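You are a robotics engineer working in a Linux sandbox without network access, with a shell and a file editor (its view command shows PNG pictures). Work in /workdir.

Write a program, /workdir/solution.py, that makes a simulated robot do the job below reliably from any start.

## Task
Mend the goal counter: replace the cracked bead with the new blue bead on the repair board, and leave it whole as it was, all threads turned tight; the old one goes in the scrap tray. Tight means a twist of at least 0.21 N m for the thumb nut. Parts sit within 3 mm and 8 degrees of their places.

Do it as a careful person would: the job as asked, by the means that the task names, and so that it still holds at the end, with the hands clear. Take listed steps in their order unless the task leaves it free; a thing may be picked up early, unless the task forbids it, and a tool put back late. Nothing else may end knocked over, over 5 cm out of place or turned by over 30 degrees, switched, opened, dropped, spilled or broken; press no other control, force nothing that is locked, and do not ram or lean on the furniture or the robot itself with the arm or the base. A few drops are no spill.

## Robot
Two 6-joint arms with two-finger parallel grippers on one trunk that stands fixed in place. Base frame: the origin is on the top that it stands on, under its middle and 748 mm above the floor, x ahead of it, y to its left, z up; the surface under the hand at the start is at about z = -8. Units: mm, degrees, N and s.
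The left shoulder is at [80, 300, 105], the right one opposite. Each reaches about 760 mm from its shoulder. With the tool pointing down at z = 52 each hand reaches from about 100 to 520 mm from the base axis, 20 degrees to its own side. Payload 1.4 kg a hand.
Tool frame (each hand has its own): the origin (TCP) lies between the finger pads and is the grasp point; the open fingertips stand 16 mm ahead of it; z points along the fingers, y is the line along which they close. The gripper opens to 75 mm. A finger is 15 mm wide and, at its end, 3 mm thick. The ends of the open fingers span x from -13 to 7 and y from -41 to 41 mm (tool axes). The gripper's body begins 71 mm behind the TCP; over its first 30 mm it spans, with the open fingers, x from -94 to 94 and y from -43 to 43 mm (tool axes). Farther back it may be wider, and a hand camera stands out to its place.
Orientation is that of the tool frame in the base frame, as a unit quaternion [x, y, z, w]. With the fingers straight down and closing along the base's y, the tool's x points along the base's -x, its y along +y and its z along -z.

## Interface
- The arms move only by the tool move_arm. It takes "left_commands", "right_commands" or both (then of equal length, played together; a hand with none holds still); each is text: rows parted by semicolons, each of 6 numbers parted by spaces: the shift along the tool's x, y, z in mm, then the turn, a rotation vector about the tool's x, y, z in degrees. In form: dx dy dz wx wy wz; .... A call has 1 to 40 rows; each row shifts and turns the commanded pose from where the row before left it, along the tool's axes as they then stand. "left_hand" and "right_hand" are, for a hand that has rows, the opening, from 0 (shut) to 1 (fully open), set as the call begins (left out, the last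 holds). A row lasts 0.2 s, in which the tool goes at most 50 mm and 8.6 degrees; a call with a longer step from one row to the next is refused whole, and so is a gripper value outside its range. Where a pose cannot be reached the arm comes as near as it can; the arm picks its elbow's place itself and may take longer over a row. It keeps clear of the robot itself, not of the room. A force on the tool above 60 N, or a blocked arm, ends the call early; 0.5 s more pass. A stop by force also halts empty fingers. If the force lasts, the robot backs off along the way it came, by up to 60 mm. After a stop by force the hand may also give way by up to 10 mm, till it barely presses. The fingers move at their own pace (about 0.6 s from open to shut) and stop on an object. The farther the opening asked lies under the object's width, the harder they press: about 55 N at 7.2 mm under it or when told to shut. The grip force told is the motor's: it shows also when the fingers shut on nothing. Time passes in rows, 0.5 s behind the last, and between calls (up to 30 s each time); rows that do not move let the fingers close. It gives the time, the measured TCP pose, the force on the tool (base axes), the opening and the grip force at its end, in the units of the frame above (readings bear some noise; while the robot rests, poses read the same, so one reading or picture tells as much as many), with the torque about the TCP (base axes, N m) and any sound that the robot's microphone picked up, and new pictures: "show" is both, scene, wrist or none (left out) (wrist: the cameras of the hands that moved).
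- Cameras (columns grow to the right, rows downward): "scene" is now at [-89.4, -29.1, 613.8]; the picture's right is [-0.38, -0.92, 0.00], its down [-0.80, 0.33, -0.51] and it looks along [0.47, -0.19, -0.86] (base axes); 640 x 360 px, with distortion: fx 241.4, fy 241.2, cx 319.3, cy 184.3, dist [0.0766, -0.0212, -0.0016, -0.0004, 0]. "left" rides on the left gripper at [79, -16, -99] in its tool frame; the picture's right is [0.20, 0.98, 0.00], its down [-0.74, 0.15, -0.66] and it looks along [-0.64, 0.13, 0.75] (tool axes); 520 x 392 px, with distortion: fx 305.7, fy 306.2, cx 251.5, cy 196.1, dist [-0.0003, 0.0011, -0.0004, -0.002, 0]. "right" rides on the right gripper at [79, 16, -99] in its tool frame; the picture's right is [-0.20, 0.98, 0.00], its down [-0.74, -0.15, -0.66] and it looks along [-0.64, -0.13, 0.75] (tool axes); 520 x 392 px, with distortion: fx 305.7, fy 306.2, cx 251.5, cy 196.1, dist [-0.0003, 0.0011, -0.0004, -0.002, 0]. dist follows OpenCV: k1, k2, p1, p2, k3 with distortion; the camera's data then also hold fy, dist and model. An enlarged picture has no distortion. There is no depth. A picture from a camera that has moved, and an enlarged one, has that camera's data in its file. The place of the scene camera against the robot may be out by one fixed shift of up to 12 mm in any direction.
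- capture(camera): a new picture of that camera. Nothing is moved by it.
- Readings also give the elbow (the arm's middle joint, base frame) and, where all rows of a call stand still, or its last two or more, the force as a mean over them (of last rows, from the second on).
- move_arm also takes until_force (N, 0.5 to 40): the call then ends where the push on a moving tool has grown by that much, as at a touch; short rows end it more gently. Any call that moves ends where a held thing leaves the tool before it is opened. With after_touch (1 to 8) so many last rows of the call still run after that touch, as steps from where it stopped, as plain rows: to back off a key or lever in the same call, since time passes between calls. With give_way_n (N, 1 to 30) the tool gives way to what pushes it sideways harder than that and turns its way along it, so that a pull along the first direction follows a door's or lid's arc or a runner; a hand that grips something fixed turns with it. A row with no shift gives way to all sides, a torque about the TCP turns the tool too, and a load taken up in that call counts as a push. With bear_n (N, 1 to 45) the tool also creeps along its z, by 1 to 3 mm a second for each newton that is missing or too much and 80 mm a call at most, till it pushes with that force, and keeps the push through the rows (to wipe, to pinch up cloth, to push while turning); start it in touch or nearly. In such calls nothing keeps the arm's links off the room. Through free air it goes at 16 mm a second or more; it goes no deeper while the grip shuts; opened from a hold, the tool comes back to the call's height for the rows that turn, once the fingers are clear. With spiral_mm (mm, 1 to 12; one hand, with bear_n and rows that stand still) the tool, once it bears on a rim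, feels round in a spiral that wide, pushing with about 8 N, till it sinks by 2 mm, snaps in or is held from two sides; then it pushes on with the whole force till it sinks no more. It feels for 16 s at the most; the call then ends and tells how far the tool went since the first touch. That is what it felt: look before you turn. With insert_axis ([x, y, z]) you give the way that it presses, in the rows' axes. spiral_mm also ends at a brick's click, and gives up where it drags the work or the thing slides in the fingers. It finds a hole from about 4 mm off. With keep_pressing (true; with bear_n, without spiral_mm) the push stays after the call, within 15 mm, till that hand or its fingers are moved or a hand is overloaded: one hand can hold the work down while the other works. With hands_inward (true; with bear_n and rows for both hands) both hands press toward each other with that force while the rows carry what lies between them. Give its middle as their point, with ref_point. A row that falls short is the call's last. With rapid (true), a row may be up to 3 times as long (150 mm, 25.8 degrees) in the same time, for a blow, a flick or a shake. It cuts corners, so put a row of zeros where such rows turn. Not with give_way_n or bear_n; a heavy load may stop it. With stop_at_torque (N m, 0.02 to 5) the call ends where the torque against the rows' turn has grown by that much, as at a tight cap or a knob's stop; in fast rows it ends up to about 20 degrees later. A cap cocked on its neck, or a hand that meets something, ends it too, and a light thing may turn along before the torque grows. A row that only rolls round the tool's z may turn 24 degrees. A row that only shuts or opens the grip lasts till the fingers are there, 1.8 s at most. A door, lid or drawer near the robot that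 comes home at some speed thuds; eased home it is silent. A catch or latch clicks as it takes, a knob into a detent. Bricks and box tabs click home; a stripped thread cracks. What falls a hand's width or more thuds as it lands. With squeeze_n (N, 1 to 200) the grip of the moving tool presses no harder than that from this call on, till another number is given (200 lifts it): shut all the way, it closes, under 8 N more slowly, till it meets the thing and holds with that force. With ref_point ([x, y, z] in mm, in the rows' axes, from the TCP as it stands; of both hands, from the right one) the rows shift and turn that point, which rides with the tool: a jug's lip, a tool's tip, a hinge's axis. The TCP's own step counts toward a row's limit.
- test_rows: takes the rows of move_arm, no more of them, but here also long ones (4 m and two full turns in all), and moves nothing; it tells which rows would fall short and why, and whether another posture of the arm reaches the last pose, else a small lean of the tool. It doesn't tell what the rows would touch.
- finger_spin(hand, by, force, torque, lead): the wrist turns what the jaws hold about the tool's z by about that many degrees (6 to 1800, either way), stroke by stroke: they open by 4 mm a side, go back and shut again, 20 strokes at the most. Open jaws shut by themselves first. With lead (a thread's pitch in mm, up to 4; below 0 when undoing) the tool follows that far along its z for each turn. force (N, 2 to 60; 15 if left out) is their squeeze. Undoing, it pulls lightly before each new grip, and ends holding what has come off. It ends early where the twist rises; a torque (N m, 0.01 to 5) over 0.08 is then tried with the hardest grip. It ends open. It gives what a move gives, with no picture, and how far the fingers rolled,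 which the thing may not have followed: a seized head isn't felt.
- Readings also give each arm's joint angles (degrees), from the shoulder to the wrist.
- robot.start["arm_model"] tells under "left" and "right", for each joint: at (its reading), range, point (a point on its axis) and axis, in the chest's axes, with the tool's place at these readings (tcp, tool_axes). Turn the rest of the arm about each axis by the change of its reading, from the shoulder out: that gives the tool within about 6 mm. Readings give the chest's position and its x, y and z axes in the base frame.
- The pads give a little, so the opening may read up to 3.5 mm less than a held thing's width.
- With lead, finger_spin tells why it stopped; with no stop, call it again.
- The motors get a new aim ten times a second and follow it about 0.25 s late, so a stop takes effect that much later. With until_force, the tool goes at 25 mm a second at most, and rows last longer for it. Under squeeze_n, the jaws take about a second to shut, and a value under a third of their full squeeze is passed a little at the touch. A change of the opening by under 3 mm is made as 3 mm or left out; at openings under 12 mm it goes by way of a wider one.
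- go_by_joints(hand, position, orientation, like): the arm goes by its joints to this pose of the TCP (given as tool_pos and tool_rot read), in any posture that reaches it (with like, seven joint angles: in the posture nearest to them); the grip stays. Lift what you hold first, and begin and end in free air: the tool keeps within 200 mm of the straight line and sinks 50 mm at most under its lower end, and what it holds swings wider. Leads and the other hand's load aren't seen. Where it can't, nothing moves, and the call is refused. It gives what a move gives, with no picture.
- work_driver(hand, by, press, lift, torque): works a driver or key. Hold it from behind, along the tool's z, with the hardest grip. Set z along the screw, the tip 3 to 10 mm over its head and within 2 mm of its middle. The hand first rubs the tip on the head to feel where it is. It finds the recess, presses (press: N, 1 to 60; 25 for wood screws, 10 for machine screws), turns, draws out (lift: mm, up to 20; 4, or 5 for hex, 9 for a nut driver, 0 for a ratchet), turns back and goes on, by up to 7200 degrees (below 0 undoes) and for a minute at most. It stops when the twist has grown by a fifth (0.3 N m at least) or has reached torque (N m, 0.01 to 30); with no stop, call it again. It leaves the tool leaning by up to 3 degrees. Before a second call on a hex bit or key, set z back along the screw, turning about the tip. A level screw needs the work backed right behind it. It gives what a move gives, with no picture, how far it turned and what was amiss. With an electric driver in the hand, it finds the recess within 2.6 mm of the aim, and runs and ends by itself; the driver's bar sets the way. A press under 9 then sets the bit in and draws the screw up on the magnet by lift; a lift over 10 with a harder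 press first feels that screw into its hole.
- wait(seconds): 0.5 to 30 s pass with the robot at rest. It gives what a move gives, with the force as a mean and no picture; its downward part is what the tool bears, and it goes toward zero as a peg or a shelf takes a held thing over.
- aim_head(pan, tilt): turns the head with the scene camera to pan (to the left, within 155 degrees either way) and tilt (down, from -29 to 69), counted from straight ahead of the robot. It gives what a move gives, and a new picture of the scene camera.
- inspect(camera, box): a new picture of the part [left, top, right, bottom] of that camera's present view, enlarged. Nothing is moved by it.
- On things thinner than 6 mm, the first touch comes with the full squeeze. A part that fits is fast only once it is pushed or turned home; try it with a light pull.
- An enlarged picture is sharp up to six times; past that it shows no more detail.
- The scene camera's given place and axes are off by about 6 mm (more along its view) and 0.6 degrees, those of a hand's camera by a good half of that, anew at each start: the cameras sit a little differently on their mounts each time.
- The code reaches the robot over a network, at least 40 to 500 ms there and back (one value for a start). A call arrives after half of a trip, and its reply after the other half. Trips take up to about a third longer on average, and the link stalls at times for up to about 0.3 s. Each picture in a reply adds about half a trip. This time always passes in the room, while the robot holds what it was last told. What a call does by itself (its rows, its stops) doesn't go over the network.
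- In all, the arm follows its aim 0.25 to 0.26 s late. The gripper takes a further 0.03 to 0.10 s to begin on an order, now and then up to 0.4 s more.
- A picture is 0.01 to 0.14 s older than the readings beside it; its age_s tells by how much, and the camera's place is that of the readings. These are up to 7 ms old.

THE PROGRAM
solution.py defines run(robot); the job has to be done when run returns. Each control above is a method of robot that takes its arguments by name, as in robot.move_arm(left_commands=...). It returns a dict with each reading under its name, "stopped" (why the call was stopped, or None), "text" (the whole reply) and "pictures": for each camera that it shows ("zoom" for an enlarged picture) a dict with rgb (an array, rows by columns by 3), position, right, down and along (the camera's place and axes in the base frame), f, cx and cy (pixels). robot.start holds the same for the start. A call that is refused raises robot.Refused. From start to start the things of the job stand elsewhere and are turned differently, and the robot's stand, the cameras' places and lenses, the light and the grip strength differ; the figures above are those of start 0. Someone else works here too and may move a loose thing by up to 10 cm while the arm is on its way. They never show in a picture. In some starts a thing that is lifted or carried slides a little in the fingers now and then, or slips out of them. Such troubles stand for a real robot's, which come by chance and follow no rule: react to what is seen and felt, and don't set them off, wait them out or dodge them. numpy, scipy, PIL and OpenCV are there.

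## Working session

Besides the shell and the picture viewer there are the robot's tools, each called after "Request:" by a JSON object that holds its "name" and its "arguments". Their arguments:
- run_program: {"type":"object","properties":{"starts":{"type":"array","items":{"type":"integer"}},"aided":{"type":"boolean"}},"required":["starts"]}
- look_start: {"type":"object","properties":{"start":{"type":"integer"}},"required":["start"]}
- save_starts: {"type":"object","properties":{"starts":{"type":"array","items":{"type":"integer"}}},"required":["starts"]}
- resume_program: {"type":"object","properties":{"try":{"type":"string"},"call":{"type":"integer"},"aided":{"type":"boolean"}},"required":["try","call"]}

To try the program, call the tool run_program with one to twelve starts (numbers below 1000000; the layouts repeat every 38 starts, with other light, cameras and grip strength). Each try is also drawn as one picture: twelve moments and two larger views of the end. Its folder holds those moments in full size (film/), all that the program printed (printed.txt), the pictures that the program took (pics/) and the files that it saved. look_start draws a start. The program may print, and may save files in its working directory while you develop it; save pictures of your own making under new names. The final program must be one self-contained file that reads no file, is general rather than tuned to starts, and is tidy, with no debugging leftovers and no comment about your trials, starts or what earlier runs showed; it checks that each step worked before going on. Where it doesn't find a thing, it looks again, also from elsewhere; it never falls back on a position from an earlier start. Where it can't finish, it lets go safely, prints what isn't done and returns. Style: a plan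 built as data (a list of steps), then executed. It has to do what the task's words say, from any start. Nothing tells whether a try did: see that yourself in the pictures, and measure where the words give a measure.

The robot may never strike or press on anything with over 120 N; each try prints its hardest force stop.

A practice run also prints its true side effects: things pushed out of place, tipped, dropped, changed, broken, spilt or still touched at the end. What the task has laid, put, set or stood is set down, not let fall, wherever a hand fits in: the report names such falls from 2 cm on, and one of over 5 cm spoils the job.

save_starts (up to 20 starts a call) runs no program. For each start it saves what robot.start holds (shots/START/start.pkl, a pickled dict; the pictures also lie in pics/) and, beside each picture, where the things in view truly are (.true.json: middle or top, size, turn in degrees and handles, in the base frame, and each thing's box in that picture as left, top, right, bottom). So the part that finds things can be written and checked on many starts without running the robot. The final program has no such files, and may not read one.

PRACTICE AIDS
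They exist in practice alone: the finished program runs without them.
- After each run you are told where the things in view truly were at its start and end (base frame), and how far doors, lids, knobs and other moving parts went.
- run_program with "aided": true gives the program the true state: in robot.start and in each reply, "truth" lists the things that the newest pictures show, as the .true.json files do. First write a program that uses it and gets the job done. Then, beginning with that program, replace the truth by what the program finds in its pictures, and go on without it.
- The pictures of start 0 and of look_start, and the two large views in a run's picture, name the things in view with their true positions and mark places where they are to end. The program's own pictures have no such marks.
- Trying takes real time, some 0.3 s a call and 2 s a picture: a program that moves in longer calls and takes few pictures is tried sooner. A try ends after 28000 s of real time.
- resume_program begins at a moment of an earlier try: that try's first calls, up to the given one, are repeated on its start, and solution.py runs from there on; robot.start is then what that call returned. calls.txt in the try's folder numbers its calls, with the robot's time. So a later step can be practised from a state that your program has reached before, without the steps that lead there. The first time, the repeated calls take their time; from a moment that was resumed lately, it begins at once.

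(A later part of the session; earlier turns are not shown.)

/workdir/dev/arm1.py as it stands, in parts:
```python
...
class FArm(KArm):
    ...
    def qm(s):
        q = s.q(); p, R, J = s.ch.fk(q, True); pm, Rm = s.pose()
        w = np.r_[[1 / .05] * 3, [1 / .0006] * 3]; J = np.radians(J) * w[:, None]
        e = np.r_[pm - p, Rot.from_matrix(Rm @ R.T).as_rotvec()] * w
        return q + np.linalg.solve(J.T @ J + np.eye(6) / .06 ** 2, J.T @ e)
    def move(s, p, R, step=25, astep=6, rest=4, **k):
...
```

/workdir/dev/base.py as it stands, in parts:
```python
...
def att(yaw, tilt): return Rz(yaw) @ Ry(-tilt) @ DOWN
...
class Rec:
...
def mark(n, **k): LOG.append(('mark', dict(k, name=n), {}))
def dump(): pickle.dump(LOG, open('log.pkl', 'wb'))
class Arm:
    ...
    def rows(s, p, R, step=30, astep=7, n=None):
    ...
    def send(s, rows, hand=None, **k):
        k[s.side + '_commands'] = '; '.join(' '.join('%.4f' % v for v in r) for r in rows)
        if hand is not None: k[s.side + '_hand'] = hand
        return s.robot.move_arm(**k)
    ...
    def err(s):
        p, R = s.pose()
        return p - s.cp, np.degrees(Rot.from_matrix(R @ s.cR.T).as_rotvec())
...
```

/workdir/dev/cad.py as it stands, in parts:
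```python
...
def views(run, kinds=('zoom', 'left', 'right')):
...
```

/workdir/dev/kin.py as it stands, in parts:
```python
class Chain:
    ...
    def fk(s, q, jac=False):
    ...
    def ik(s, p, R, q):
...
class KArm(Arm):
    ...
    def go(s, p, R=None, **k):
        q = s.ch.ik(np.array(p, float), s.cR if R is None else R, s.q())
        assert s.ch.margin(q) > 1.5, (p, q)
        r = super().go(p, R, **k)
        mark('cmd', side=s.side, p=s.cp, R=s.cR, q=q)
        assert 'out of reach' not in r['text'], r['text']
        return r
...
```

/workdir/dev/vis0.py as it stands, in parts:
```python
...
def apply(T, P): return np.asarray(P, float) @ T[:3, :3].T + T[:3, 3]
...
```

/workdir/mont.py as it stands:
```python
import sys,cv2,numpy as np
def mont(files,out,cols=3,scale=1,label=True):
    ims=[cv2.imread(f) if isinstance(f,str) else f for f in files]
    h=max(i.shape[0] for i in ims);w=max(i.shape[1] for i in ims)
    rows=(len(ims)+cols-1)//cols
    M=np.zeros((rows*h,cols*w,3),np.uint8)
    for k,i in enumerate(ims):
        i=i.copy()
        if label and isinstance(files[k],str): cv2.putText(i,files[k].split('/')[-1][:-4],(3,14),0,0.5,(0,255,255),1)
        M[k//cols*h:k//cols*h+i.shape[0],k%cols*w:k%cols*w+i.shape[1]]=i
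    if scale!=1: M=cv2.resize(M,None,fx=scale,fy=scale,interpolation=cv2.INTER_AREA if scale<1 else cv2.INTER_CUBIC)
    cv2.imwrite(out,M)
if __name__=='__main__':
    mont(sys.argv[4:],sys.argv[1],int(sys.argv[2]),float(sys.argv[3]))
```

```bash
cd /workdir && cat > plot.py <<'E'
import cv2,numpy as np
COL=[(200,0,0),(0,0,220),(0,150,0),(0,140,200),(160,0,160),(80,80,80)]
def plot(series,title='',w=500,h=260,dots=False):
    im=np.full((h,w,3),255,np.uint8)
    X=np.concatenate([s[0] for s in series]);Y=np.concatenate([s[1] for s in series])
    x0,x1,y0,y1=X.min(),X.max()+1e-9,Y.min(),Y.max()+1e-9
    for i,(x,y) in enumerate(series):
        P=np.c_[45+(np.array(x)-x0)/(x1-x0)*(w-55),h-20-(np.array(y)-y0)/(y1-y0)*(h-35)].round().astype(np.int32)
        if not dots: cv2.polylines(im,[P],False,COL[i%6],1,cv2.LINE_AA)
        for p in P: cv2.circle(im,tuple(map(int,p)),2,COL[i%6],-1)
    for t,p in (('%.2f'%y1,(0,20)),('%.2f'%y0,(0,h-20)),('%.2f'%x0,(45,h-4)),('%.2f'%x1,(w-55,h-4)),(title,(w//2-30,12))): cv2.putText(im,t,p,0,0.4,(0,0,0),1)
    cv2.rectangle(im,(45,15),(w-10,h-20),(180,180,180))
    return im
E
cat > t.py <<'E'
for f in ('base','kin','vis0','cad'): exec(open(f'dev/{f}.py').read())
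from plot import plot;from mont import mont
np.set_printoptions(precision=2,suppress=True,linewidth=200,sign=' ',floatmode='fixed')
L=pickle.load(open('runs/011_start13/log.pkl','rb'))
M=[k for n,k,r in L if n=='mark' and k['name']=='sw']
q=np.array([m['q'] for m in M]);qc=np.array([m['qc'] for m in M])
mont([plot([(q[i:i+40,j],(qc-q)[i:i+40,j]) for i in (0,40,80)],'lag j%d'%(j+1)) for j in range(6)],'pics/m.png',3)
ch=Chain(L[0][2],'left')
tau=np.array([ch.fk(m['q'],True)[2].T@np.r_[np.array(m['F'])/1000,m['M']] for m in M])
for j in range(6): 
    a=np.polyfit(np.radians(qc-q)[:,j],tau[:,j],1);print(j,a,np.std(np.polyval(a,np.radians(qc-q)[:,j])-tau[:,j]))
E
python3 t.py
```

```text
0 [-11.17  -0.19] 0.06348865785303175
1 [ 11.80   0.13] 0.07611103033228894
2 [-32.19   0.21] 0.1664222223602282
3 [ 26.84   0.26] 0.13107156147200744
4 [ 2.86  0.06] 0.03766196203386048
5 [-2.99 -0.05] 0.02238119915764145
```

View /workdir/pics/m.png

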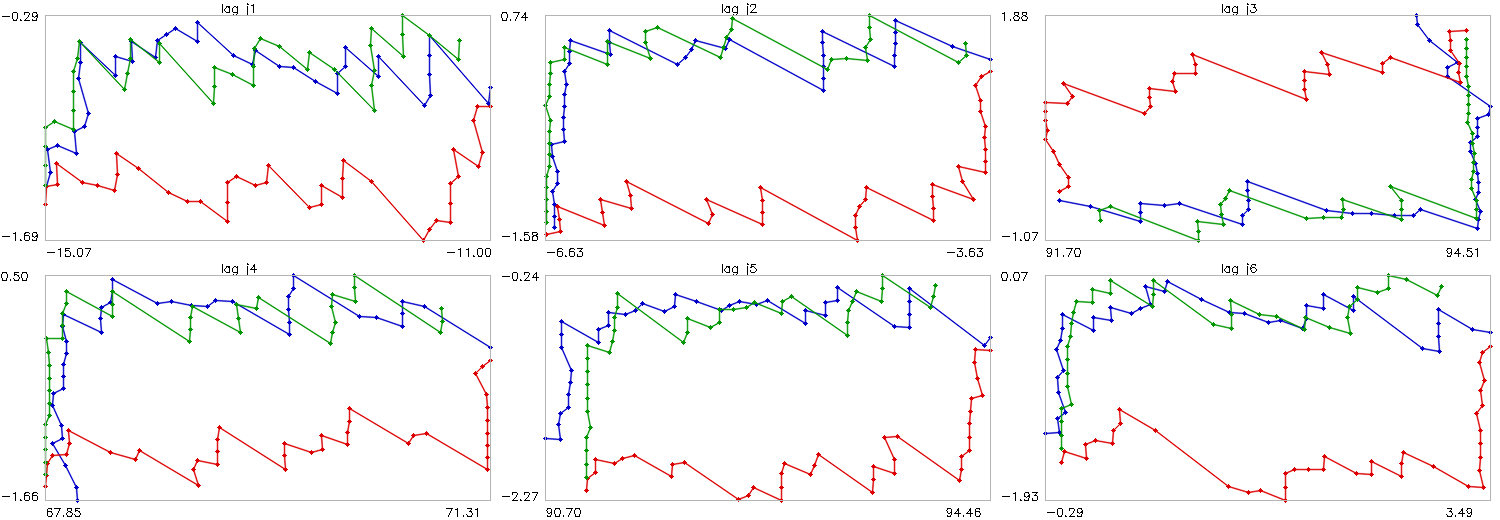

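```bash
cd /workdir && cat > dev/e7.py <<'E'
def run(robot):
    robot = Rec(robot)
    try:
        A = FArm(robot, 'left')
        p = A.cp.copy()
        A.go([p[0], p[1], 165], att(0, 8)); A.go([p[0], p[1], 235], att(0, 30), hand=1)
        A.move(np.array([340, 380, 200.]), att(15, 25))
        q0 = A.ch.ik(A.cp, A.cR, A.q()); rng = np.random.default_rng(0)
        d = np.array([.5, 1, 1.1, .85, .85, .8])
        sg = np.array([1, 1, -1, 1, -1, 1])
        pats = {
         'runup': [-np.array([1, 1, 1, -1, -1, 1]) * (2 * d + 1) * t for t in (1, 1, 1, .75, .5, .25, 0)],
         'fast': [sg * d * a * (-1) ** i for i, a in enumerate(np.linspace(2.2, 0.6, 14))],
         'fastsmall': [sg * d * a * (-1) ** i for i, a in enumerate(np.linspace(1.5, 0.8, 10))],
         'slow': [sg * d * a * (-1) ** (i // 2) for i, a in enumerate(np.linspace(1.5, 0.5, 20))],
         'fastlong': [sg * d * a * (-1) ** i for i, a in enumerate(np.linspace(2.2, 0.6, 30))],
        }
        for name, pat in pats.items():
            for i in range(12):
                q = q0 + rng.normal(0, 0.4, 6); rows = []
                for o in pat + [0]: rows += A.rows(*A.ch.fk(q + o), step=48, astep=8.4)
                A.send(rows + [np.zeros(6)] * 2)
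                mark('sw', pat=name, qc=q, q=A.qm(), e=A.err()[0])
    finally:
        dump()
E
cat dev/base.py dev/kin.py dev/arm1.py dev/e7.py > solution.py
cat > t.py <<'E'
for f in ('base','kin','vis0','cad'): exec(open(f'dev/{f}.py').read())
import glob
np.set_printoptions(precision=2,suppress=True,linewidth=200,sign=' ',floatmode='fixed')
for f in glob.glob('runs/012_*/log.pkl'):
  L=pickle.load(open(f,'rb'));print(f)
  M=[k for n,k,r in L if n=='mark' and k['name']=='sw']
  for i in range(0,len(M),12):
    m=M[i:i+12];e=np.array([k['qc']-k['q'] for k in m]);print(m[0]['pat'].ljust(10),e.mean(0),e.std(0),np.std([k['e'] for k in m],0))
E
```

```text
(no output)
```

Request:
{"name": "run_program", "arguments": {"starts": [13], "aided": true}}

```text
start 13: the program ran to its end; ended at 268 s after 63 calls; force stops 0; side effects: none; picture: runs/012_start13/film.png
truly, at the start (base frame, mm): blue bead middle [343.0, 234.0, 48.0], turned -94.0 degrees; blue bead middle [343.0, 234.0, 63.0], turned -94.0 degrees; blue bead middle [312.0, 423.0, 16.0], turned 89.0 degrees; blue bead middle [343.0, 234.0, 92.0], turned -94.0 degrees; white bead middle [343.0, 234.0, 107.0], turned -94.0 degrees; rubber bumper middle [343.0, 234.0, 119.0], turned -94.0 degrees; end bracket middle [353.0, 233.0, 152.0], turned -94.0 degrees; thumb nut middle [343.0, 234.0, 167.0], turned -94.0 degrees; cracked bead middle [343.0, 234.0, 78.0], turned -94.0 degrees; scrap top [300.0, 79.0, 13.0], turned -94.0 degrees; counter frame middle [351.0, 233.0, 92.0], turned -94.0 degrees; linen napkin middle [327.0, -288.0, 16.0], its own corners [[350.0, -275.0, 0.0], [359.0, -373.0, 2.0], [380.0, -369.0, 20.0], [349.0, -156.0, 0.0]], 28% lying open; repair board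 middle [343.0, 234.0, 15.0], turned -94.0 degrees; guest tray leaflet middle [572.0, -334.0, 132.0], turned -94.0 degrees; goal counter leaflet middle [614.0, 223.0, 132.0], turned -94.0 degrees; scrap tray middle [300.0, 79.0, 19.0], turned -94.0 degrees
truly, at the end (base frame, mm): blue bead middle [343.0, 234.0, 48.0], turned -94.0 degrees; blue bead middle [343.0, 234.0, 63.0], turned -94.0 degrees; blue bead middle [312.0, 423.0, 16.0], turned 89.0 degrees; blue bead middle [343.0, 234.0, 92.0], turned -94.0 degrees; white bead middle [343.0, 234.0, 107.0], turned -94.0 degrees; rubber bumper middle [343.0, 234.0, 119.0], turned -94.0 degrees; end bracket middle [353.0, 233.0, 152.0], turned -94.0 degrees; thumb nut middle [343.0, 234.0, 167.0], turned -94.0 degrees; cracked bead middle [343.0, 234.0, 78.0], turned -94.0 degrees; scrap top [300.0, 79.0, 13.0], turned -94.0 degrees; linen napkin middle [327.0, -288.0, 16.0], its own corners [[350.0, -275.0, 0.0], [359.0, -373.0, 2.0], [380.0, -369.0, 20.0], [349.0, -156.0, 0.0]], 28% lying open; guest tray leaflet middle [572.0, -334.0, 132.0], turned -94.0 degrees; counter frame middle [351.0, 233.0, 92.0], turned -94.0 degrees; repair board middle [343.0, 234.0, 15.0], turned -94.0 degrees; goal counter leaflet middle [614.0, 223.0, 132.0], turned -94.0 degrees; scrap tray middle [300.0, 79.0, 19.0], turned -94.0 degrees
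```

```bash
cd /workdir && python3 t.py
```

```text
runs/012_start13/log.pkl
runup      [-0.74  0.09  1.58 -1.58 -2.01 -0.26] [ 0.17  0.17  0.31  0.21  0.16  0.19] [ 0.70  0.82  1.00]
fast       [-1.00 -0.67  0.81 -0.88 -1.34 -0.94] [ 0.12  0.12  0.23  0.16  0.10  0.10] [ 0.60  0.62  1.04]
fastsmall  [-0.93 -0.80  0.88 -0.84 -1.27 -0.87] [ 0.13  0.23  0.20  0.18  0.17  0.19] [ 0.85  0.63  1.06]
slow       [-0.94 -0.70  0.75 -0.75 -1.27 -0.86] [ 0.11  0.14  0.23  0.14  0.08  0.14] [ 0.66  0.51  0.62]
fastlong   [-0.99 -0.77  0.77 -0.80 -1.40 -1.08] [ 0.16  0.19  0.20  0.14  0.11  0.13] [ 0.83  0.71  0.57]
```

```bash
cd /workdir && cat > t.py <<'E'
for f in ('base','kin','vis0','cad'): exec(open(f'dev/{f}.py').read())
from mont import mont
from scipy.optimize import least_squares
np.set_printoptions(precision=2,suppress=True,linewidth=200,sign=' ',floatmode='fixed')
V,B,s,X,ch=views('runs/009_start4')
V=V[-12:]
print(X,[v.w for v in V])
# rectify the inner face and the near face of the finger farther from the camera
v=V[0];ims=[]
X2=X.copy();X2[:3,3]+=[-1.94,2.45,-1.93]
for v in (V[0],V[2],V[5]):
  xs,zs=np.meshgrid(np.arange(-70,20,.2),np.arange(25,-85,-.2))
  uv=v.px(apply(inv(X2),np.dstack([xs,0*xs+v.w/2,zs]))).astype(np.float32)
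  im=cv2.remap((255*(v.rgb[...,::-1]/255)**.5).astype(np.uint8),uv[...,0],uv[...,1],cv2.INTER_CUBIC)
  for x in range(-70,20,10):
    for z in range(20,-85,-10): cv2.circle(im,((x+70)*5,(25-z)*5),3 if x==z==0 else 1,(0,255,0),-1)
  ims.append(im)
v=V[0]
ys,zs=np.meshgrid(np.arange(-20,70,.2),np.arange(25,-85,-.2))
uv=v.px(apply(inv(X2),np.dstack([0*ys+7,ys+v.w/2,zs]))).astype(np.float32)
im=cv2.remap((255*(v.rgb[...,::-1]/255)**.5).astype(np.uint8),uv[...,0],uv[...,1],cv2.INTER_CUBIC)
for x in range(-20,70,10):
    for z in range(20,-85,-10): cv2.circle(im,((x+20)*5,(25-z)*5),3 if x==z==0 else 1,(0,255,0),-1)
mont(ims+[im],'pics/m.png',4)
E
python3 t.py
```

```text
[[  0.20  -0.74  -0.64  79.16]
 [  0.98   0.15   0.13 -15.89]
 [  0.00  -0.66   0.75 -99.60]
 [  0.00   0.00   0.00   1.00]] [75.0, 75.0, 53.0, 53.0, 38.0, 38.0, 26.0, 26.0, 15.0, 15.0, 0.0, 0.0]
```

View /workdir/pics/m.png

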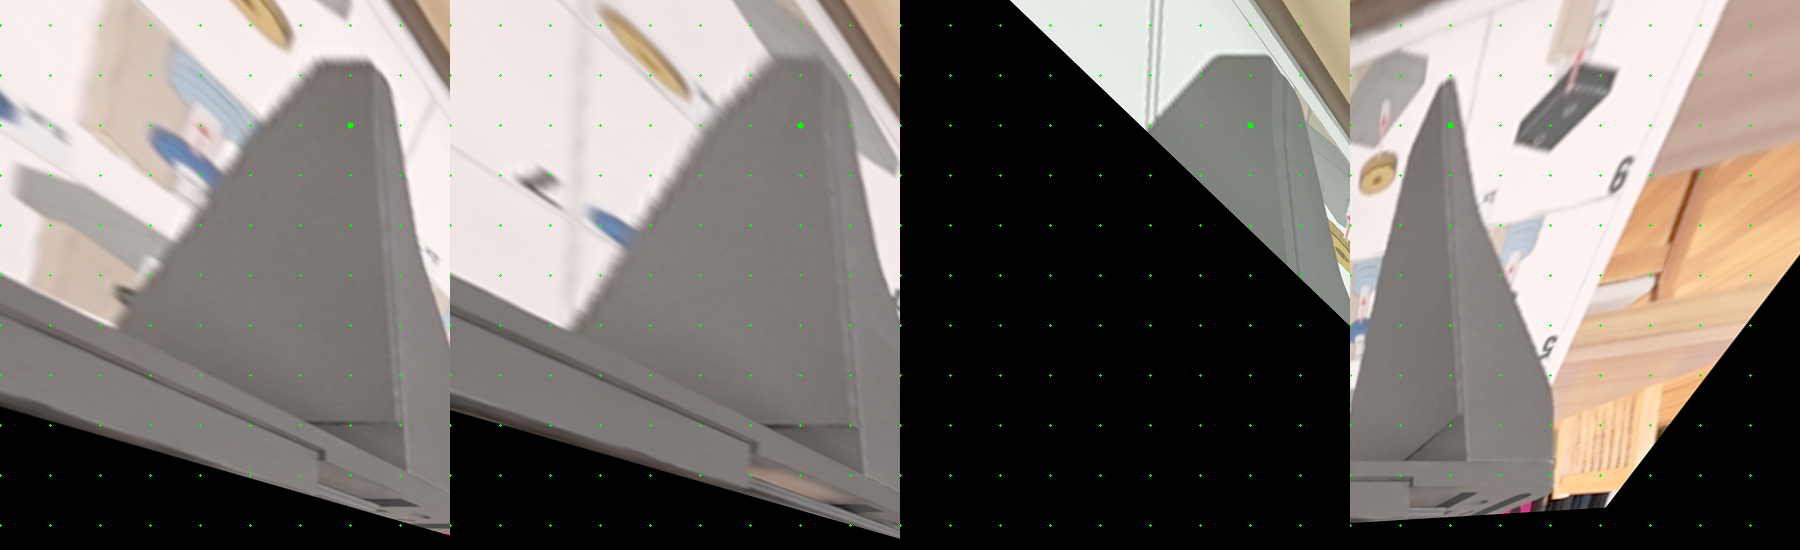

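```bash
cd /workdir && ls && ls dev runs && cat dev/base.py && cat dev/kin.py
```

```text
dev
mont.py
pics
plot.py
runs
shots
solution.py
start0
t.py
t2.py
tab.py
txt.py
dev:
arm1.py
base.py
cad.py
e1.py
e2.py
e3.py
e4.py
e5.py
e6.py
e7.py
err.pkl
fit9.pkl
kin.py
vis0.py

runs:
003_start1
004_start11
005_start4
006_start4
008_start0
008_start4
008_start9
009_start4
010_start0
010_start13
010_start4
011_start13
012_start13
import numpy as np, pickle, cv2
from scipy.spatial.transform import Rotation as Rot
DOWN = np.diag([-1.0, 1.0, -1.0])
def Rz(a): return Rot.from_euler('z', a, degrees=True).as_matrix()
def Ry(a): return Rot.from_euler('y', a, degrees=True).as_matrix()
def Rx(a): return Rot.from_euler('x', a, degrees=True).as_matrix()
def att(yaw, tilt): return Rz(yaw) @ Ry(-tilt) @ DOWN
LOG = []
class Rec:
    def __init__(s, robot): s.r = robot; s.start = robot.start; s.Refused = robot.Refused; s.last = robot.start; LOG.append(('start', {}, robot.start))
    def __getattr__(s, n):
        def f(**k):
            r = getattr(s.r, n)(**k); LOG.append((n, k, r))
            if 'left_tool_pos' in r: s.last = r
            return r
        return f
def mark(n, **k): LOG.append(('mark', dict(k, name=n), {}))
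def dump(): pickle.dump(LOG, open('log.pkl', 'wb'))
class Arm:
    def __init__(s, robot, side):
        s.robot, s.side = robot, side
        s.cp, s.cR = s.pose()
    def get(s, k): return s.robot.last[s.side + '_' + k]
    def pose(s): return np.array(s.get('tool_pos'), float), Rot.from_quat(s.get('tool_rot')).as_matrix()
    def rows(s, p, R, step=30, astep=7, n=None):
        rv = Rot.from_matrix(s.cR.T @ R).as_rotvec()
        if n is None: n = int(max(1, np.ceil(np.linalg.norm(p - s.cp) / step), np.ceil(np.degrees(np.linalg.norm(rv)) / astep)))
        out = []
        for i in range(n):
            Ri = s.cR @ Rot.from_rotvec(rv * i / n).as_matrix()
            out.append(np.r_[Ri.T @ (p - s.cp) / n, np.degrees(rv) / n])
        s.cp, s.cR = np.array(p, float), R
        return out
    def send(s, rows, hand=None, **k):
        k[s.side + '_commands'] = '; '.join(' '.join('%.4f' % v for v in r) for r in rows)
        if hand is not None: k[s.side + '_hand'] = hand
        return s.robot.move_arm(**k)
    def go(s, p, R=None, step=30, astep=7, n=None, **k):
        return s.send(s.rows(np.array(p, float), s.cR if R is None else R, step, astep, n), **k)
    def err(s):
        p, R = s.pose()
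        return p - s.cp, np.degrees(Rot.from_matrix(R @ s.cR.T).as_rotvec())
    def say(s, t=''):
        e = s.err()
        print(t, 't', s.robot.last['time_s'], 'p', s.pose()[0], 'e', e[0].round(1), e[1].round(2), 'F', s.get('contact_force'), 'M', s.get('moment'), 'w', s.get('width'), s.robot.last['stopped'])
class Chain:
    USED = [0, 1, 3, 4, 5, 6]
    def __init__(s, start, side):
        m = start['arm_model'][side]
        C = np.array(start['chest axes'], float).T; c = np.array(start['chest position'], float)
        s.q0 = np.array(m['at'])[s.USED]; s.lim = np.array(m['range'])[s.USED]
        s.pt = np.array(m['point'])[s.USED] @ C.T + c
        ax = np.array(m['axis'])[s.USED] @ C.T; s.ax = ax / np.linalg.norm(ax, axis=1)[:, None]
        s.p0 = C @ m['tcp'] + c; s.R0 = Rot.from_matrix(C @ np.array(m['tool_axes']).T).as_matrix()
    def fk(s, q, jac=False):
        R = np.eye(3); t = np.zeros(3); A = []; P = []
        Rs = Rot.from_rotvec(s.ax * np.radians(q - s.q0)[:, None]).as_matrix()
        for i in range(6):
            A.append(R @ s.ax[i]); P.append(R @ s.pt[i] + t)
            t = t + R @ (s.pt[i] - Rs[i] @ s.pt[i]); R = R @ Rs[i]
        p = R @ s.p0 + t
        if not jac: return p, R @ s.R0
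        A = np.array(A)
        return p, R @ s.R0, np.vstack([np.cross(A, p - np.array(P)).T, A.T])
    def ik(s, p, R, q):
        q = np.array(q, float)
        for _ in range(60):
            pp, RR, J = s.fk(q, True)
            e = np.r_[p - pp, 200 * Rot.from_matrix(R @ RR.T).as_rotvec()]
            if np.abs(e).max() < 1e-3: return q
            J[3:] *= 200
            d = np.degrees(np.linalg.solve(J.T @ J + np.eye(6), J.T @ e))
            q += d * min(1, 20 / np.abs(d).max())
        return None
    def margin(s, q): return -99 if q is None else min((q - s.lim[:, 0]).min(), (s.lim[:, 1] - q).min())
def project(cam, P):
    d = np.atleast_2d(P) - cam['position']; z = d @ cam['along']
    return np.c_[cam['cx'] + cam['f'] * (d @ cam['right']) / z, cam['cy'] + cam.get('fy', cam['f']) * (d @ cam['down']) / z]
class KArm(Arm):
    def __init__(s, robot, side):
        super().__init__(robot, side); s.ch = Chain(robot.start, side)
    def q(s): return np.array(s.get('joint angles'))[Chain.USED]
    def go(s, p, R=None, **k):
        q = s.ch.ik(np.array(p, float), s.cR if R is None else R, s.q())
        assert s.ch.margin(q) > 1.5, (p, q)
        r = super().go(p, R, **k)
        mark('cmd', side=s.side, p=s.cp, R=s.cR, q=q)
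        assert 'out of reach' not in r['text'], r['text']
        return r
def truth(r, name):
    t = r['truth']; t = t['things'] if isinstance(t, dict) else t
    return [x for x in t if x['name'] == name]
def zoom_on(robot, cname, cam, P, pad=10):
    uv = project(cam, P); h, w = cam['rgb'].shape[:2]
    lo = np.maximum(uv.min(0) - pad, 0); hi = np.minimum(uv.max(0) + pad, [w, h])
    return robot.inspect(camera=cname, box=[int(lo[0]), int(lo[1]), int(hi[0]), int(hi[1])])['pictures']['zoom']
```

```bash
cd /workdir && cat dev/arm1.py && cat dev/vis0.py && cat dev/cad.py
```

```text
def pose(R=np.eye(3), p=(0, 0, 0)):
    T = np.eye(4); T[:3, :3] = R; T[:3, 3] = p; return T
class FArm(KArm):
    def __init__(s, robot, side):
        super().__init__(robot, side)
        s.cR = DOWN.copy()
        s.x = np.c_[np.zeros(6), [.5, 1, 1.1, .9, .7, .8]]; s.P = np.tile(np.diag([.7, .3]) ** 2, (6, 1, 1))
    def qm(s):
        q = s.q(); p, R, J = s.ch.fk(q, True); pm, Rm = s.pose()
        w = np.r_[[1 / .05] * 3, [1 / .0006] * 3]; J = np.radians(J) * w[:, None]
        e = np.r_[pm - p, Rot.from_matrix(Rm @ R.T).as_rotvec()] * w
        return q + np.linalg.solve(J.T @ J + np.eye(6) / .06 ** 2, J.T @ e)
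    def move(s, p, R, step=25, astep=6, rest=4, **k):
        q0 = s.qm(); p0, R0 = s.ch.fk(q0); rv = Rot.from_matrix(R0.T @ R).as_rotvec()
        n = int(max(2, np.ceil(1.5 * np.linalg.norm(p - p0) / step), np.ceil(1.5 * np.degrees(np.linalg.norm(rv)) / astep)))
        Q = [q0]
        for t in np.arange(1, n + 1) / n:
            t = t * t * (3 - 2 * t)
            q = s.ch.ik(p0 + t * (p - p0), R0 @ Rot.from_rotvec(rv * t).as_matrix(), Q[-1])
            assert s.ch.margin(q) > 2.5
            Q.append(q)
        Q = np.array(Q); V = np.diff(Q, axis=0); rows = []
        big = np.abs(V).sum(0) > 0.05
        for q, v in zip(Q[1:], V):
            qc = q + s.x[:, 0] + s.x[:, 1] * np.sign(v) * big
            rows += s.rows(*s.ch.fk(qc), step=48, astep=8.4)
        rows += [np.zeros(6)] * rest
        r = s.send(rows, **k)
        q1 = s.qm(); sg = np.sign(V[-1])
        run = np.array([np.abs(V[max([0] + [i + 1 for i in range(n) if V[i, j] * sg[j] < 0]):, j].sum()) for j in range(6)]) + sg * (q1 - Q[-1])
        for j in range(6):
            s.P[j] += np.diag([1, .3]) * (0.0005 + 0.0005 * np.abs(V).sum())
            if big[j] and run[j] > 0.12:
                h = np.array([1, sg[j]]); K = s.P[j] @ h / (h @ s.P[j] @ h + .12 ** 2)
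                s.x[j] += K * (qc[j] - q1[j] - h @ s.x[j]); s.P[j] -= np.outer(K, h @ s.P[j])
        mark('fm', q0=q0, Q=Q, qc=qc, q1=q1, x=s.x.copy(), p=p, pm=s.pose()[0], run=run, sg=sg * big, F=s.get('mean force') if rest > 1 else None, M=s.get('moment'))
        if 'out of reach' in r['text']: raise RuntimeError(r['text'])
        return r
from scipy.spatial import ConvexHull
def pose(R=np.eye(3), p=(0, 0, 0)):
    T = np.eye(4); T[:3, :3] = R; T[:3, 3] = p; return T
def inv(T): return pose(T[:3, :3].T, -T[:3, :3].T @ T[:3, 3])
def apply(T, P): return np.asarray(P, float) @ T[:3, :3].T + T[:3, 3]
def turn(v): return Rot.from_rotvec(v).as_matrix()
def unit(v): return v / (np.linalg.norm(v, axis=-1, keepdims=True) + 1e-12)
class Shape:
    def __init__(s): s.P, s.T, s.walls, s.solids, s.tag = [], [], [], [], []
    def solid(s, pts):
        s.solids.append(np.unique(ConvexHull(pts).equations.round(4), axis=0)); return s
    def line(s, a, b, n):
        a, b = np.array(a, float), np.array(b, float)
        s.P.append(a + np.outer((np.arange(n) + 1) / (n + 1), b - a)); s.T.append(np.tile(unit(b - a), (n, 1))); return s
    def box(s, xs, ys, zs, n=(14, 18, 5)):
        for i in (0, 1):
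            for j in (0, 1):
                s.line((xs[0], ys[i], zs[j]), (xs[1], ys[i], zs[j]), n[0])
                s.line((xs[i], ys[0], zs[j]), (xs[i], ys[1], zs[j]), n[1])
                s.line((xs[i], ys[j], zs[0]), (xs[i], ys[j], zs[1]), n[2])
        return s.solid([(x, y, z) for x in xs for y in ys for z in zs])
    def ring(s, r, z, at=(0, 0), n=36):
        a = np.arange(n) * 2 * np.pi / n
        s.P.append(np.c_[at[0] + r * np.cos(a), at[1] + r * np.sin(a), 0 * a + z]); s.T.append(np.c_[-np.sin(a), np.cos(a), 0 * a]); return s
    def lathe(s, prof, at=(0, 0), n=36, m=5):
        for r, z in prof: s.ring(r, z, at, n)
        s.solid(np.vstack(s.P[-len(prof):]))
        for (r0, z0), (r1, z1) in zip(prof, prof[1:]):
            if r0 == r1: s.walls.append((np.array(at, float), r0, np.linspace(z0, z1, m + 2)[1:-1]))
        return s
    def edges(s, eye):
        P, T = list(s.P), list(s.T)
        for at, r, z in s.walls:
            d = eye[:2] - at
            for a in np.arctan2(d[1], d[0]) + np.arccos(min(1, r / np.hypot(*d))) * np.array([1, -1]):
                P.append(np.c_[0 * z + at[0] + r * np.cos(a), 0 * z + at[1] + r * np.sin(a), z]); T.append(np.tile([0, 0, 1.], (len(z), 1)))
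        return np.vstack(P), np.vstack(T)
    def hides(s, eye, P, grow=-0.08):
        out = np.zeros(len(P), bool)
        for E in s.solids:
            a = E[:, :3] @ eye + E[:, 3] - grow; b = (P - eye) @ E[:, :3].T
            t = -a / np.where(np.abs(b) < 1e-9, 1e-9, b)
            out |= np.where(b < 0, t, 0).max(1) < np.where(b >= 0, t, 1).min(1).clip(None, 1)
        return out
class View:
    def __init__(s, pic):
        s.f = np.array([pic['f'], pic.get('fy', pic['f'])]); s.c = np.array([pic['cx'], pic['cy']]) - HALF
        s.T = pose(Rot.from_matrix(np.c_[pic['right'], pic['down'], pic['along']]).as_matrix(), pic['position'])
        rgb = np.ascontiguousarray(pic['rgb'])
        if 'dist' in pic:
            K = np.array([[s.f[0], 0, s.c[0]], [0, s.f[1], s.c[1]], [0, 0, 1]])
            maps = cv2.initUndistortRectifyMap(K, np.array(pic['dist'], float), None, K, rgb.shape[1::-1], cv2.CV_32FC1)
            rgb = cv2.remap(rgb, *maps, cv2.INTER_CUBIC, borderMode=cv2.BORDER_REPLICATE)
        s.rgb = rgb; s.size = np.array(rgb.shape[1::-1])
        s.img = cv2.GaussianBlur(np.sqrt(rgb.astype(np.float32) + 20) * 20, (0, 0), 0.8)
        gx, gy = (cv2.Scharr(s.img, -1, *d, scale=1 / 32) for d in ((1, 0), (0, 1)))
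        xx, yy, xy = (cv2.GaussianBlur(v.sum(2), (0, 0), 1.0) for v in (gx * gx, gy * gy, gx * gy))
        s.grain = np.dstack([xx - yy, 2 * xy]) / (xx + yy + 40)[..., None]
    def px(s, C): return s.c + s.f * C[..., :2] / np.maximum(C[..., 2:], 1)
    def inside(s, uv, m=3): return ((uv > m) & (uv < s.size - 1 - m)).all(-1)
    def normals(s, C, T):
        d = unit(s.px(C + 0.1 * T) - s.px(C)); return np.c_[-d[:, 1], d[:, 0]]
    def votes(s, uv, n, reach, blur=0):
        g = cv2.GaussianBlur(s.grain, (0, 0), blur) if blur else s.grain
        g = np.pad(g, ((2 * reach,) * 2, (2 * reach,) * 2, (0, 0))); gc, gs = g[..., 0].copy(), g[..., 1].copy()
        out = np.zeros((2 * reach + 1,) * 2, np.float32)
        ok = s.inside(uv, 1 - reach)
        for (u, v), (a, b) in zip(np.rint(uv[ok]).astype(int) + reach, n[ok].astype(np.float32)):
            w = np.s_[v:v + 2 * reach + 1, u:u + 2 * reach + 1]
            out += (a * a - b * b) * gc[w] + 2 * a * b * gs[w]
        return out
    def seek(s, uv, n, reach):
        k = np.arange(-int(reach) - 3, int(reach) + 4, dtype=np.float32)
        prof = 0
        for o in (-2, -1, 0, 1, 2):
            g = ((uv + o * np.c_[n[:, 1], -n[:, 0]])[:, None] + k[:, None] * n[:, None]).astype(np.float32)
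            prof = prof + cv2.remap(s.img, g[..., 0], g[..., 1], cv2.INTER_LINEAR, borderMode=cv2.BORDER_REPLICATE) / 5
        g = np.linalg.norm(prof[:, 2:] - prof[:, :-2], axis=2) / 2
        a, b, c = g[:, :-2], g[:, 1:-1], g[:, 2:]
        at = k[2:-2] + (0.5 * (a - c) / np.minimum(a - 2 * b + c, -1e-3)).clip(-.5, .5)
        w = ((b >= a) & (b > c) & (b > 1.5)) * b * b / (b * b + 36)
        i = np.arange(len(uv)), (w * np.exp(-(at / reach) ** 2)).argmax(1)
        return at[i], w[i]
HALF = 0.5
def visible(view, shape, T, hide=None, m=3):
    eye = inv(T)[:3, 3]; P, D = shape.edges(eye); C = apply(T, P)
    ok = (C[:, 2] > 20) & view.inside(view.px(C), m)
    ok[ok] = ~shape.hides(eye, P[ok])
    if hide is not None: ok[ok] = ~hide(C[ok])
    return ok, C[ok], D[ok] @ T[:3, :3].T
def coarse(view, shape, T, reach, rolls=(0,), depths=(1,), hide=None):
    best = (-1e9, T)
    ok, C0, D0 = visible(view, shape, T, hide, -reach); mid = C0.mean(0)
    for roll in rolls:
        for k in depths:
            M = pose(turn(np.radians(roll) * unit(mid)), (k - 1) * mid); C = apply(M, C0)
            v = view.votes(view.px(C), view.normals(C, D0 @ M[:3, :3].T), reach, 1.0)
            if v.max() > best[0]:
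                d = np.array(np.unravel_index(v.argmax(), v.shape))[::-1] - reach
                ray = unit(np.r_[(view.px(mid) + d - view.c) / view.f, 1])
                best = (v.max(), pose(turn(np.cross(unit(mid), ray))) @ M @ T)
    return best[1]
def refine(view, shape, T, hide=None, reaches=(8, 6, 4, 3, 2, 2, 1.5, 1.5)):
    for reach in reaches:
        ok, C, D = visible(view, shape, T, hide); n = view.normals(C, D)
        d, w = view.seek(view.px(C), n, reach)
        g = np.c_[n * view.f, -(n * view.f * C[:, :2]).sum(1) / C[:, 2]] / C[:, 2:]
        mid = C.mean(0); J = np.c_[g, np.cross(C - mid, g)]; x = np.zeros(6)
        for _ in range(4):
            W = w / (1 + ((d - J @ x) / (0.35 * reach)) ** 2) ** 2
            x = np.linalg.solve(J.T @ (J * W[:, None]) + np.diag([.05] * 3 + [500] * 3), J.T @ (W * d))
        R = turn(x[3:]); T = pose(R, mid - R @ mid + x[:3]) @ T
    return T, W.mean()
def draw(view, shape, T, hide=None, k=2, im=None, col=(0, 255, 0)):
    if im is None: im = cv2.resize(view.rgb[..., ::-1], None, fx=k, fy=k, interpolation=cv2.INTER_CUBIC)
    ok, C, D = visible(view, shape, T, hide)
    for u in (view.px(C) + .5) * k - .5: cv2.circle(im, tuple(np.rint(u * 8).astype(int)), 8, col, -1, cv2.LINE_AA, 3)
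    return im
D0 = dict(nx=38.5, ny0=-36.5, ny1=52.5, nz=20, bx=20, by0=-18, by1=34, bz=22, px=12, py0=22, py1=34, rod=5, kx=20, ky0=-18, ky1=37, kz1=144, nr=15, nz0=148, nz1=157, cr=7.5, br=13, bc=3, bci=10.6, ur=11, uc=0.8, z0=31, bh=14)
def counter(d):
    d = type('D', (), d)
    S = Shape()
    S.box((-d.nx, d.nx), (d.ny0, d.ny1), (0, d.nz)).box((-d.bx, d.bx), (d.by0, d.by1), (0, d.bz)).box((-d.px, d.px), (d.py0, d.py1), (d.bz, 130), (6, 3, 36))
    S.lathe([(d.rod, 109), (d.rod, 130)], m=8).box((-d.kx, d.kx), (d.ky0, d.ky1), (130, d.kz1))
    S.lathe([(d.nr, d.nz0), (d.nr, d.nz1)]).lathe([(d.cr, d.kz1), (d.cr, d.nz0)])
    for i in range(5):
        z = d.z0 + d.bh * i
        S.lathe([(d.bci, z), (d.br, z + d.bc), (d.br, z + d.bh - d.bc), (d.bci, z + d.bh)])
    for z in (d.bz, d.z0 + 5 * d.bh): S.lathe([(d.ur, z + d.uc), (d.ur, z + 9 - d.uc)])
    return S
def fingers(w):
    S = Shape()
    for sg in (1, -1):
        S.solid([(x, sg * (w / 2 + t), z) for z, xs, th in ((16, (-5, 7), 3), (-62, (-62, 7), 24)) for x in xs for t in (0, th)])
    return S.solid([(x, y, z) for x in (-94, 12) for y in (-65, 65) for z in (-74, -100)])
def views(run, kinds=('zoom', 'left', 'right')):
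    L = pickle.load(open(run + '/log.pkl', 'rb'))
    b = truth(L[0][2], 'repair board')[0]
    s = (b['size'][0] + b['size'][1]) / 760; c = np.array(b['centre'][:2] + [b['foot_top_z'][0] + 9 * s])
    side = 'left' if c[1] > -30 else 'right'
    st = L[0][2]
    X = inv(pose(Rot.from_quat(st[side + '_tool_rot']).as_matrix(), st[side + '_tool_pos'])) @ View(st['pictures'][side]).T
    out = []
    for n, k, r in L[1:]:
        if side + '_width' in r: w = r[side + '_width']; q = r[side + '_joint angles']
        for kind, p in r.get('pictures', {}).items():
            if kind in kinds and k.get('camera') != 'scene':
                v = View(p); v.w = w; v.q = q
                v.hide = lambda C, F=fingers(w): F.hides(X[:3, 3], apply(X, C * s), 4)
                out.append(v)
    return out, pose(Rz(b['yaw']), c), s, X, Chain(st, side)
def fitdims(V, build, D, keys, reaches=(6, 5, 4, 3, 2.5, 2, 2, 2)):
    D = dict(D); D00 = dict(D)
    for reach in reaches:
        S = build(D); SS = [build(dict(D, **{k: D[k] + 0.01})) for k in keys]
        H = np.eye(len(keys)) * 1.0; b = np.zeros(len(keys))
        for v in V:
            v.fit, q = refine(v, S, v.fit, v.hide, (reach, reach))
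            T = v.fit; ok, C, Dd = visible(v, S, T, v.hide); n = v.normals(C, Dd); uv = v.px(C)
            d, w = v.seek(uv, n, reach); W = w / (1 + (d / (0.5 * reach)) ** 2) ** 2
            g = np.c_[n * v.f, -(n * v.f * C[:, :2]).sum(1) / C[:, 2]] / C[:, 2:]
            J = np.c_[g, np.cross(C - C.mean(0), g)]; eye = inv(T)[:3, 3]
            K = np.array([((v.px(apply(T, s2.edges(eye)[0][ok])) - uv) * n).sum(1) / 0.01 for s2 in SS]).T
            K = K - J @ np.linalg.solve(J.T @ (J * W[:, None]) + np.diag([.05] * 3 + [500] * 3), J.T @ (K * W[:, None]))
            H += K.T @ (K * W[:, None]); b += K.T @ (W * d)
        for k, x in zip(keys, np.linalg.solve(H, b)): D[k] += 1.3 * x
    print(' '.join('%s=%.2f(%.2f)' % (k, D[k], e) for k, e in zip(keys, np.sqrt(np.diag(np.linalg.inv(H))))))
    return D
D1 = dict(D0, nx=37.8, ny0=-35.6, ny1=51.8, bx=20.3, by0=-18.5, by1=33, bz=22.3, px=11.5, py0=24, py1=33.75, kx=19.75, ky0=-17.7, ky1=36.7, kz1=143.85, nz0=148.2, nz1=156.8, bc=2.5, bci=10.4, ur=10.7, uc=0.35, bh=13.97)
```

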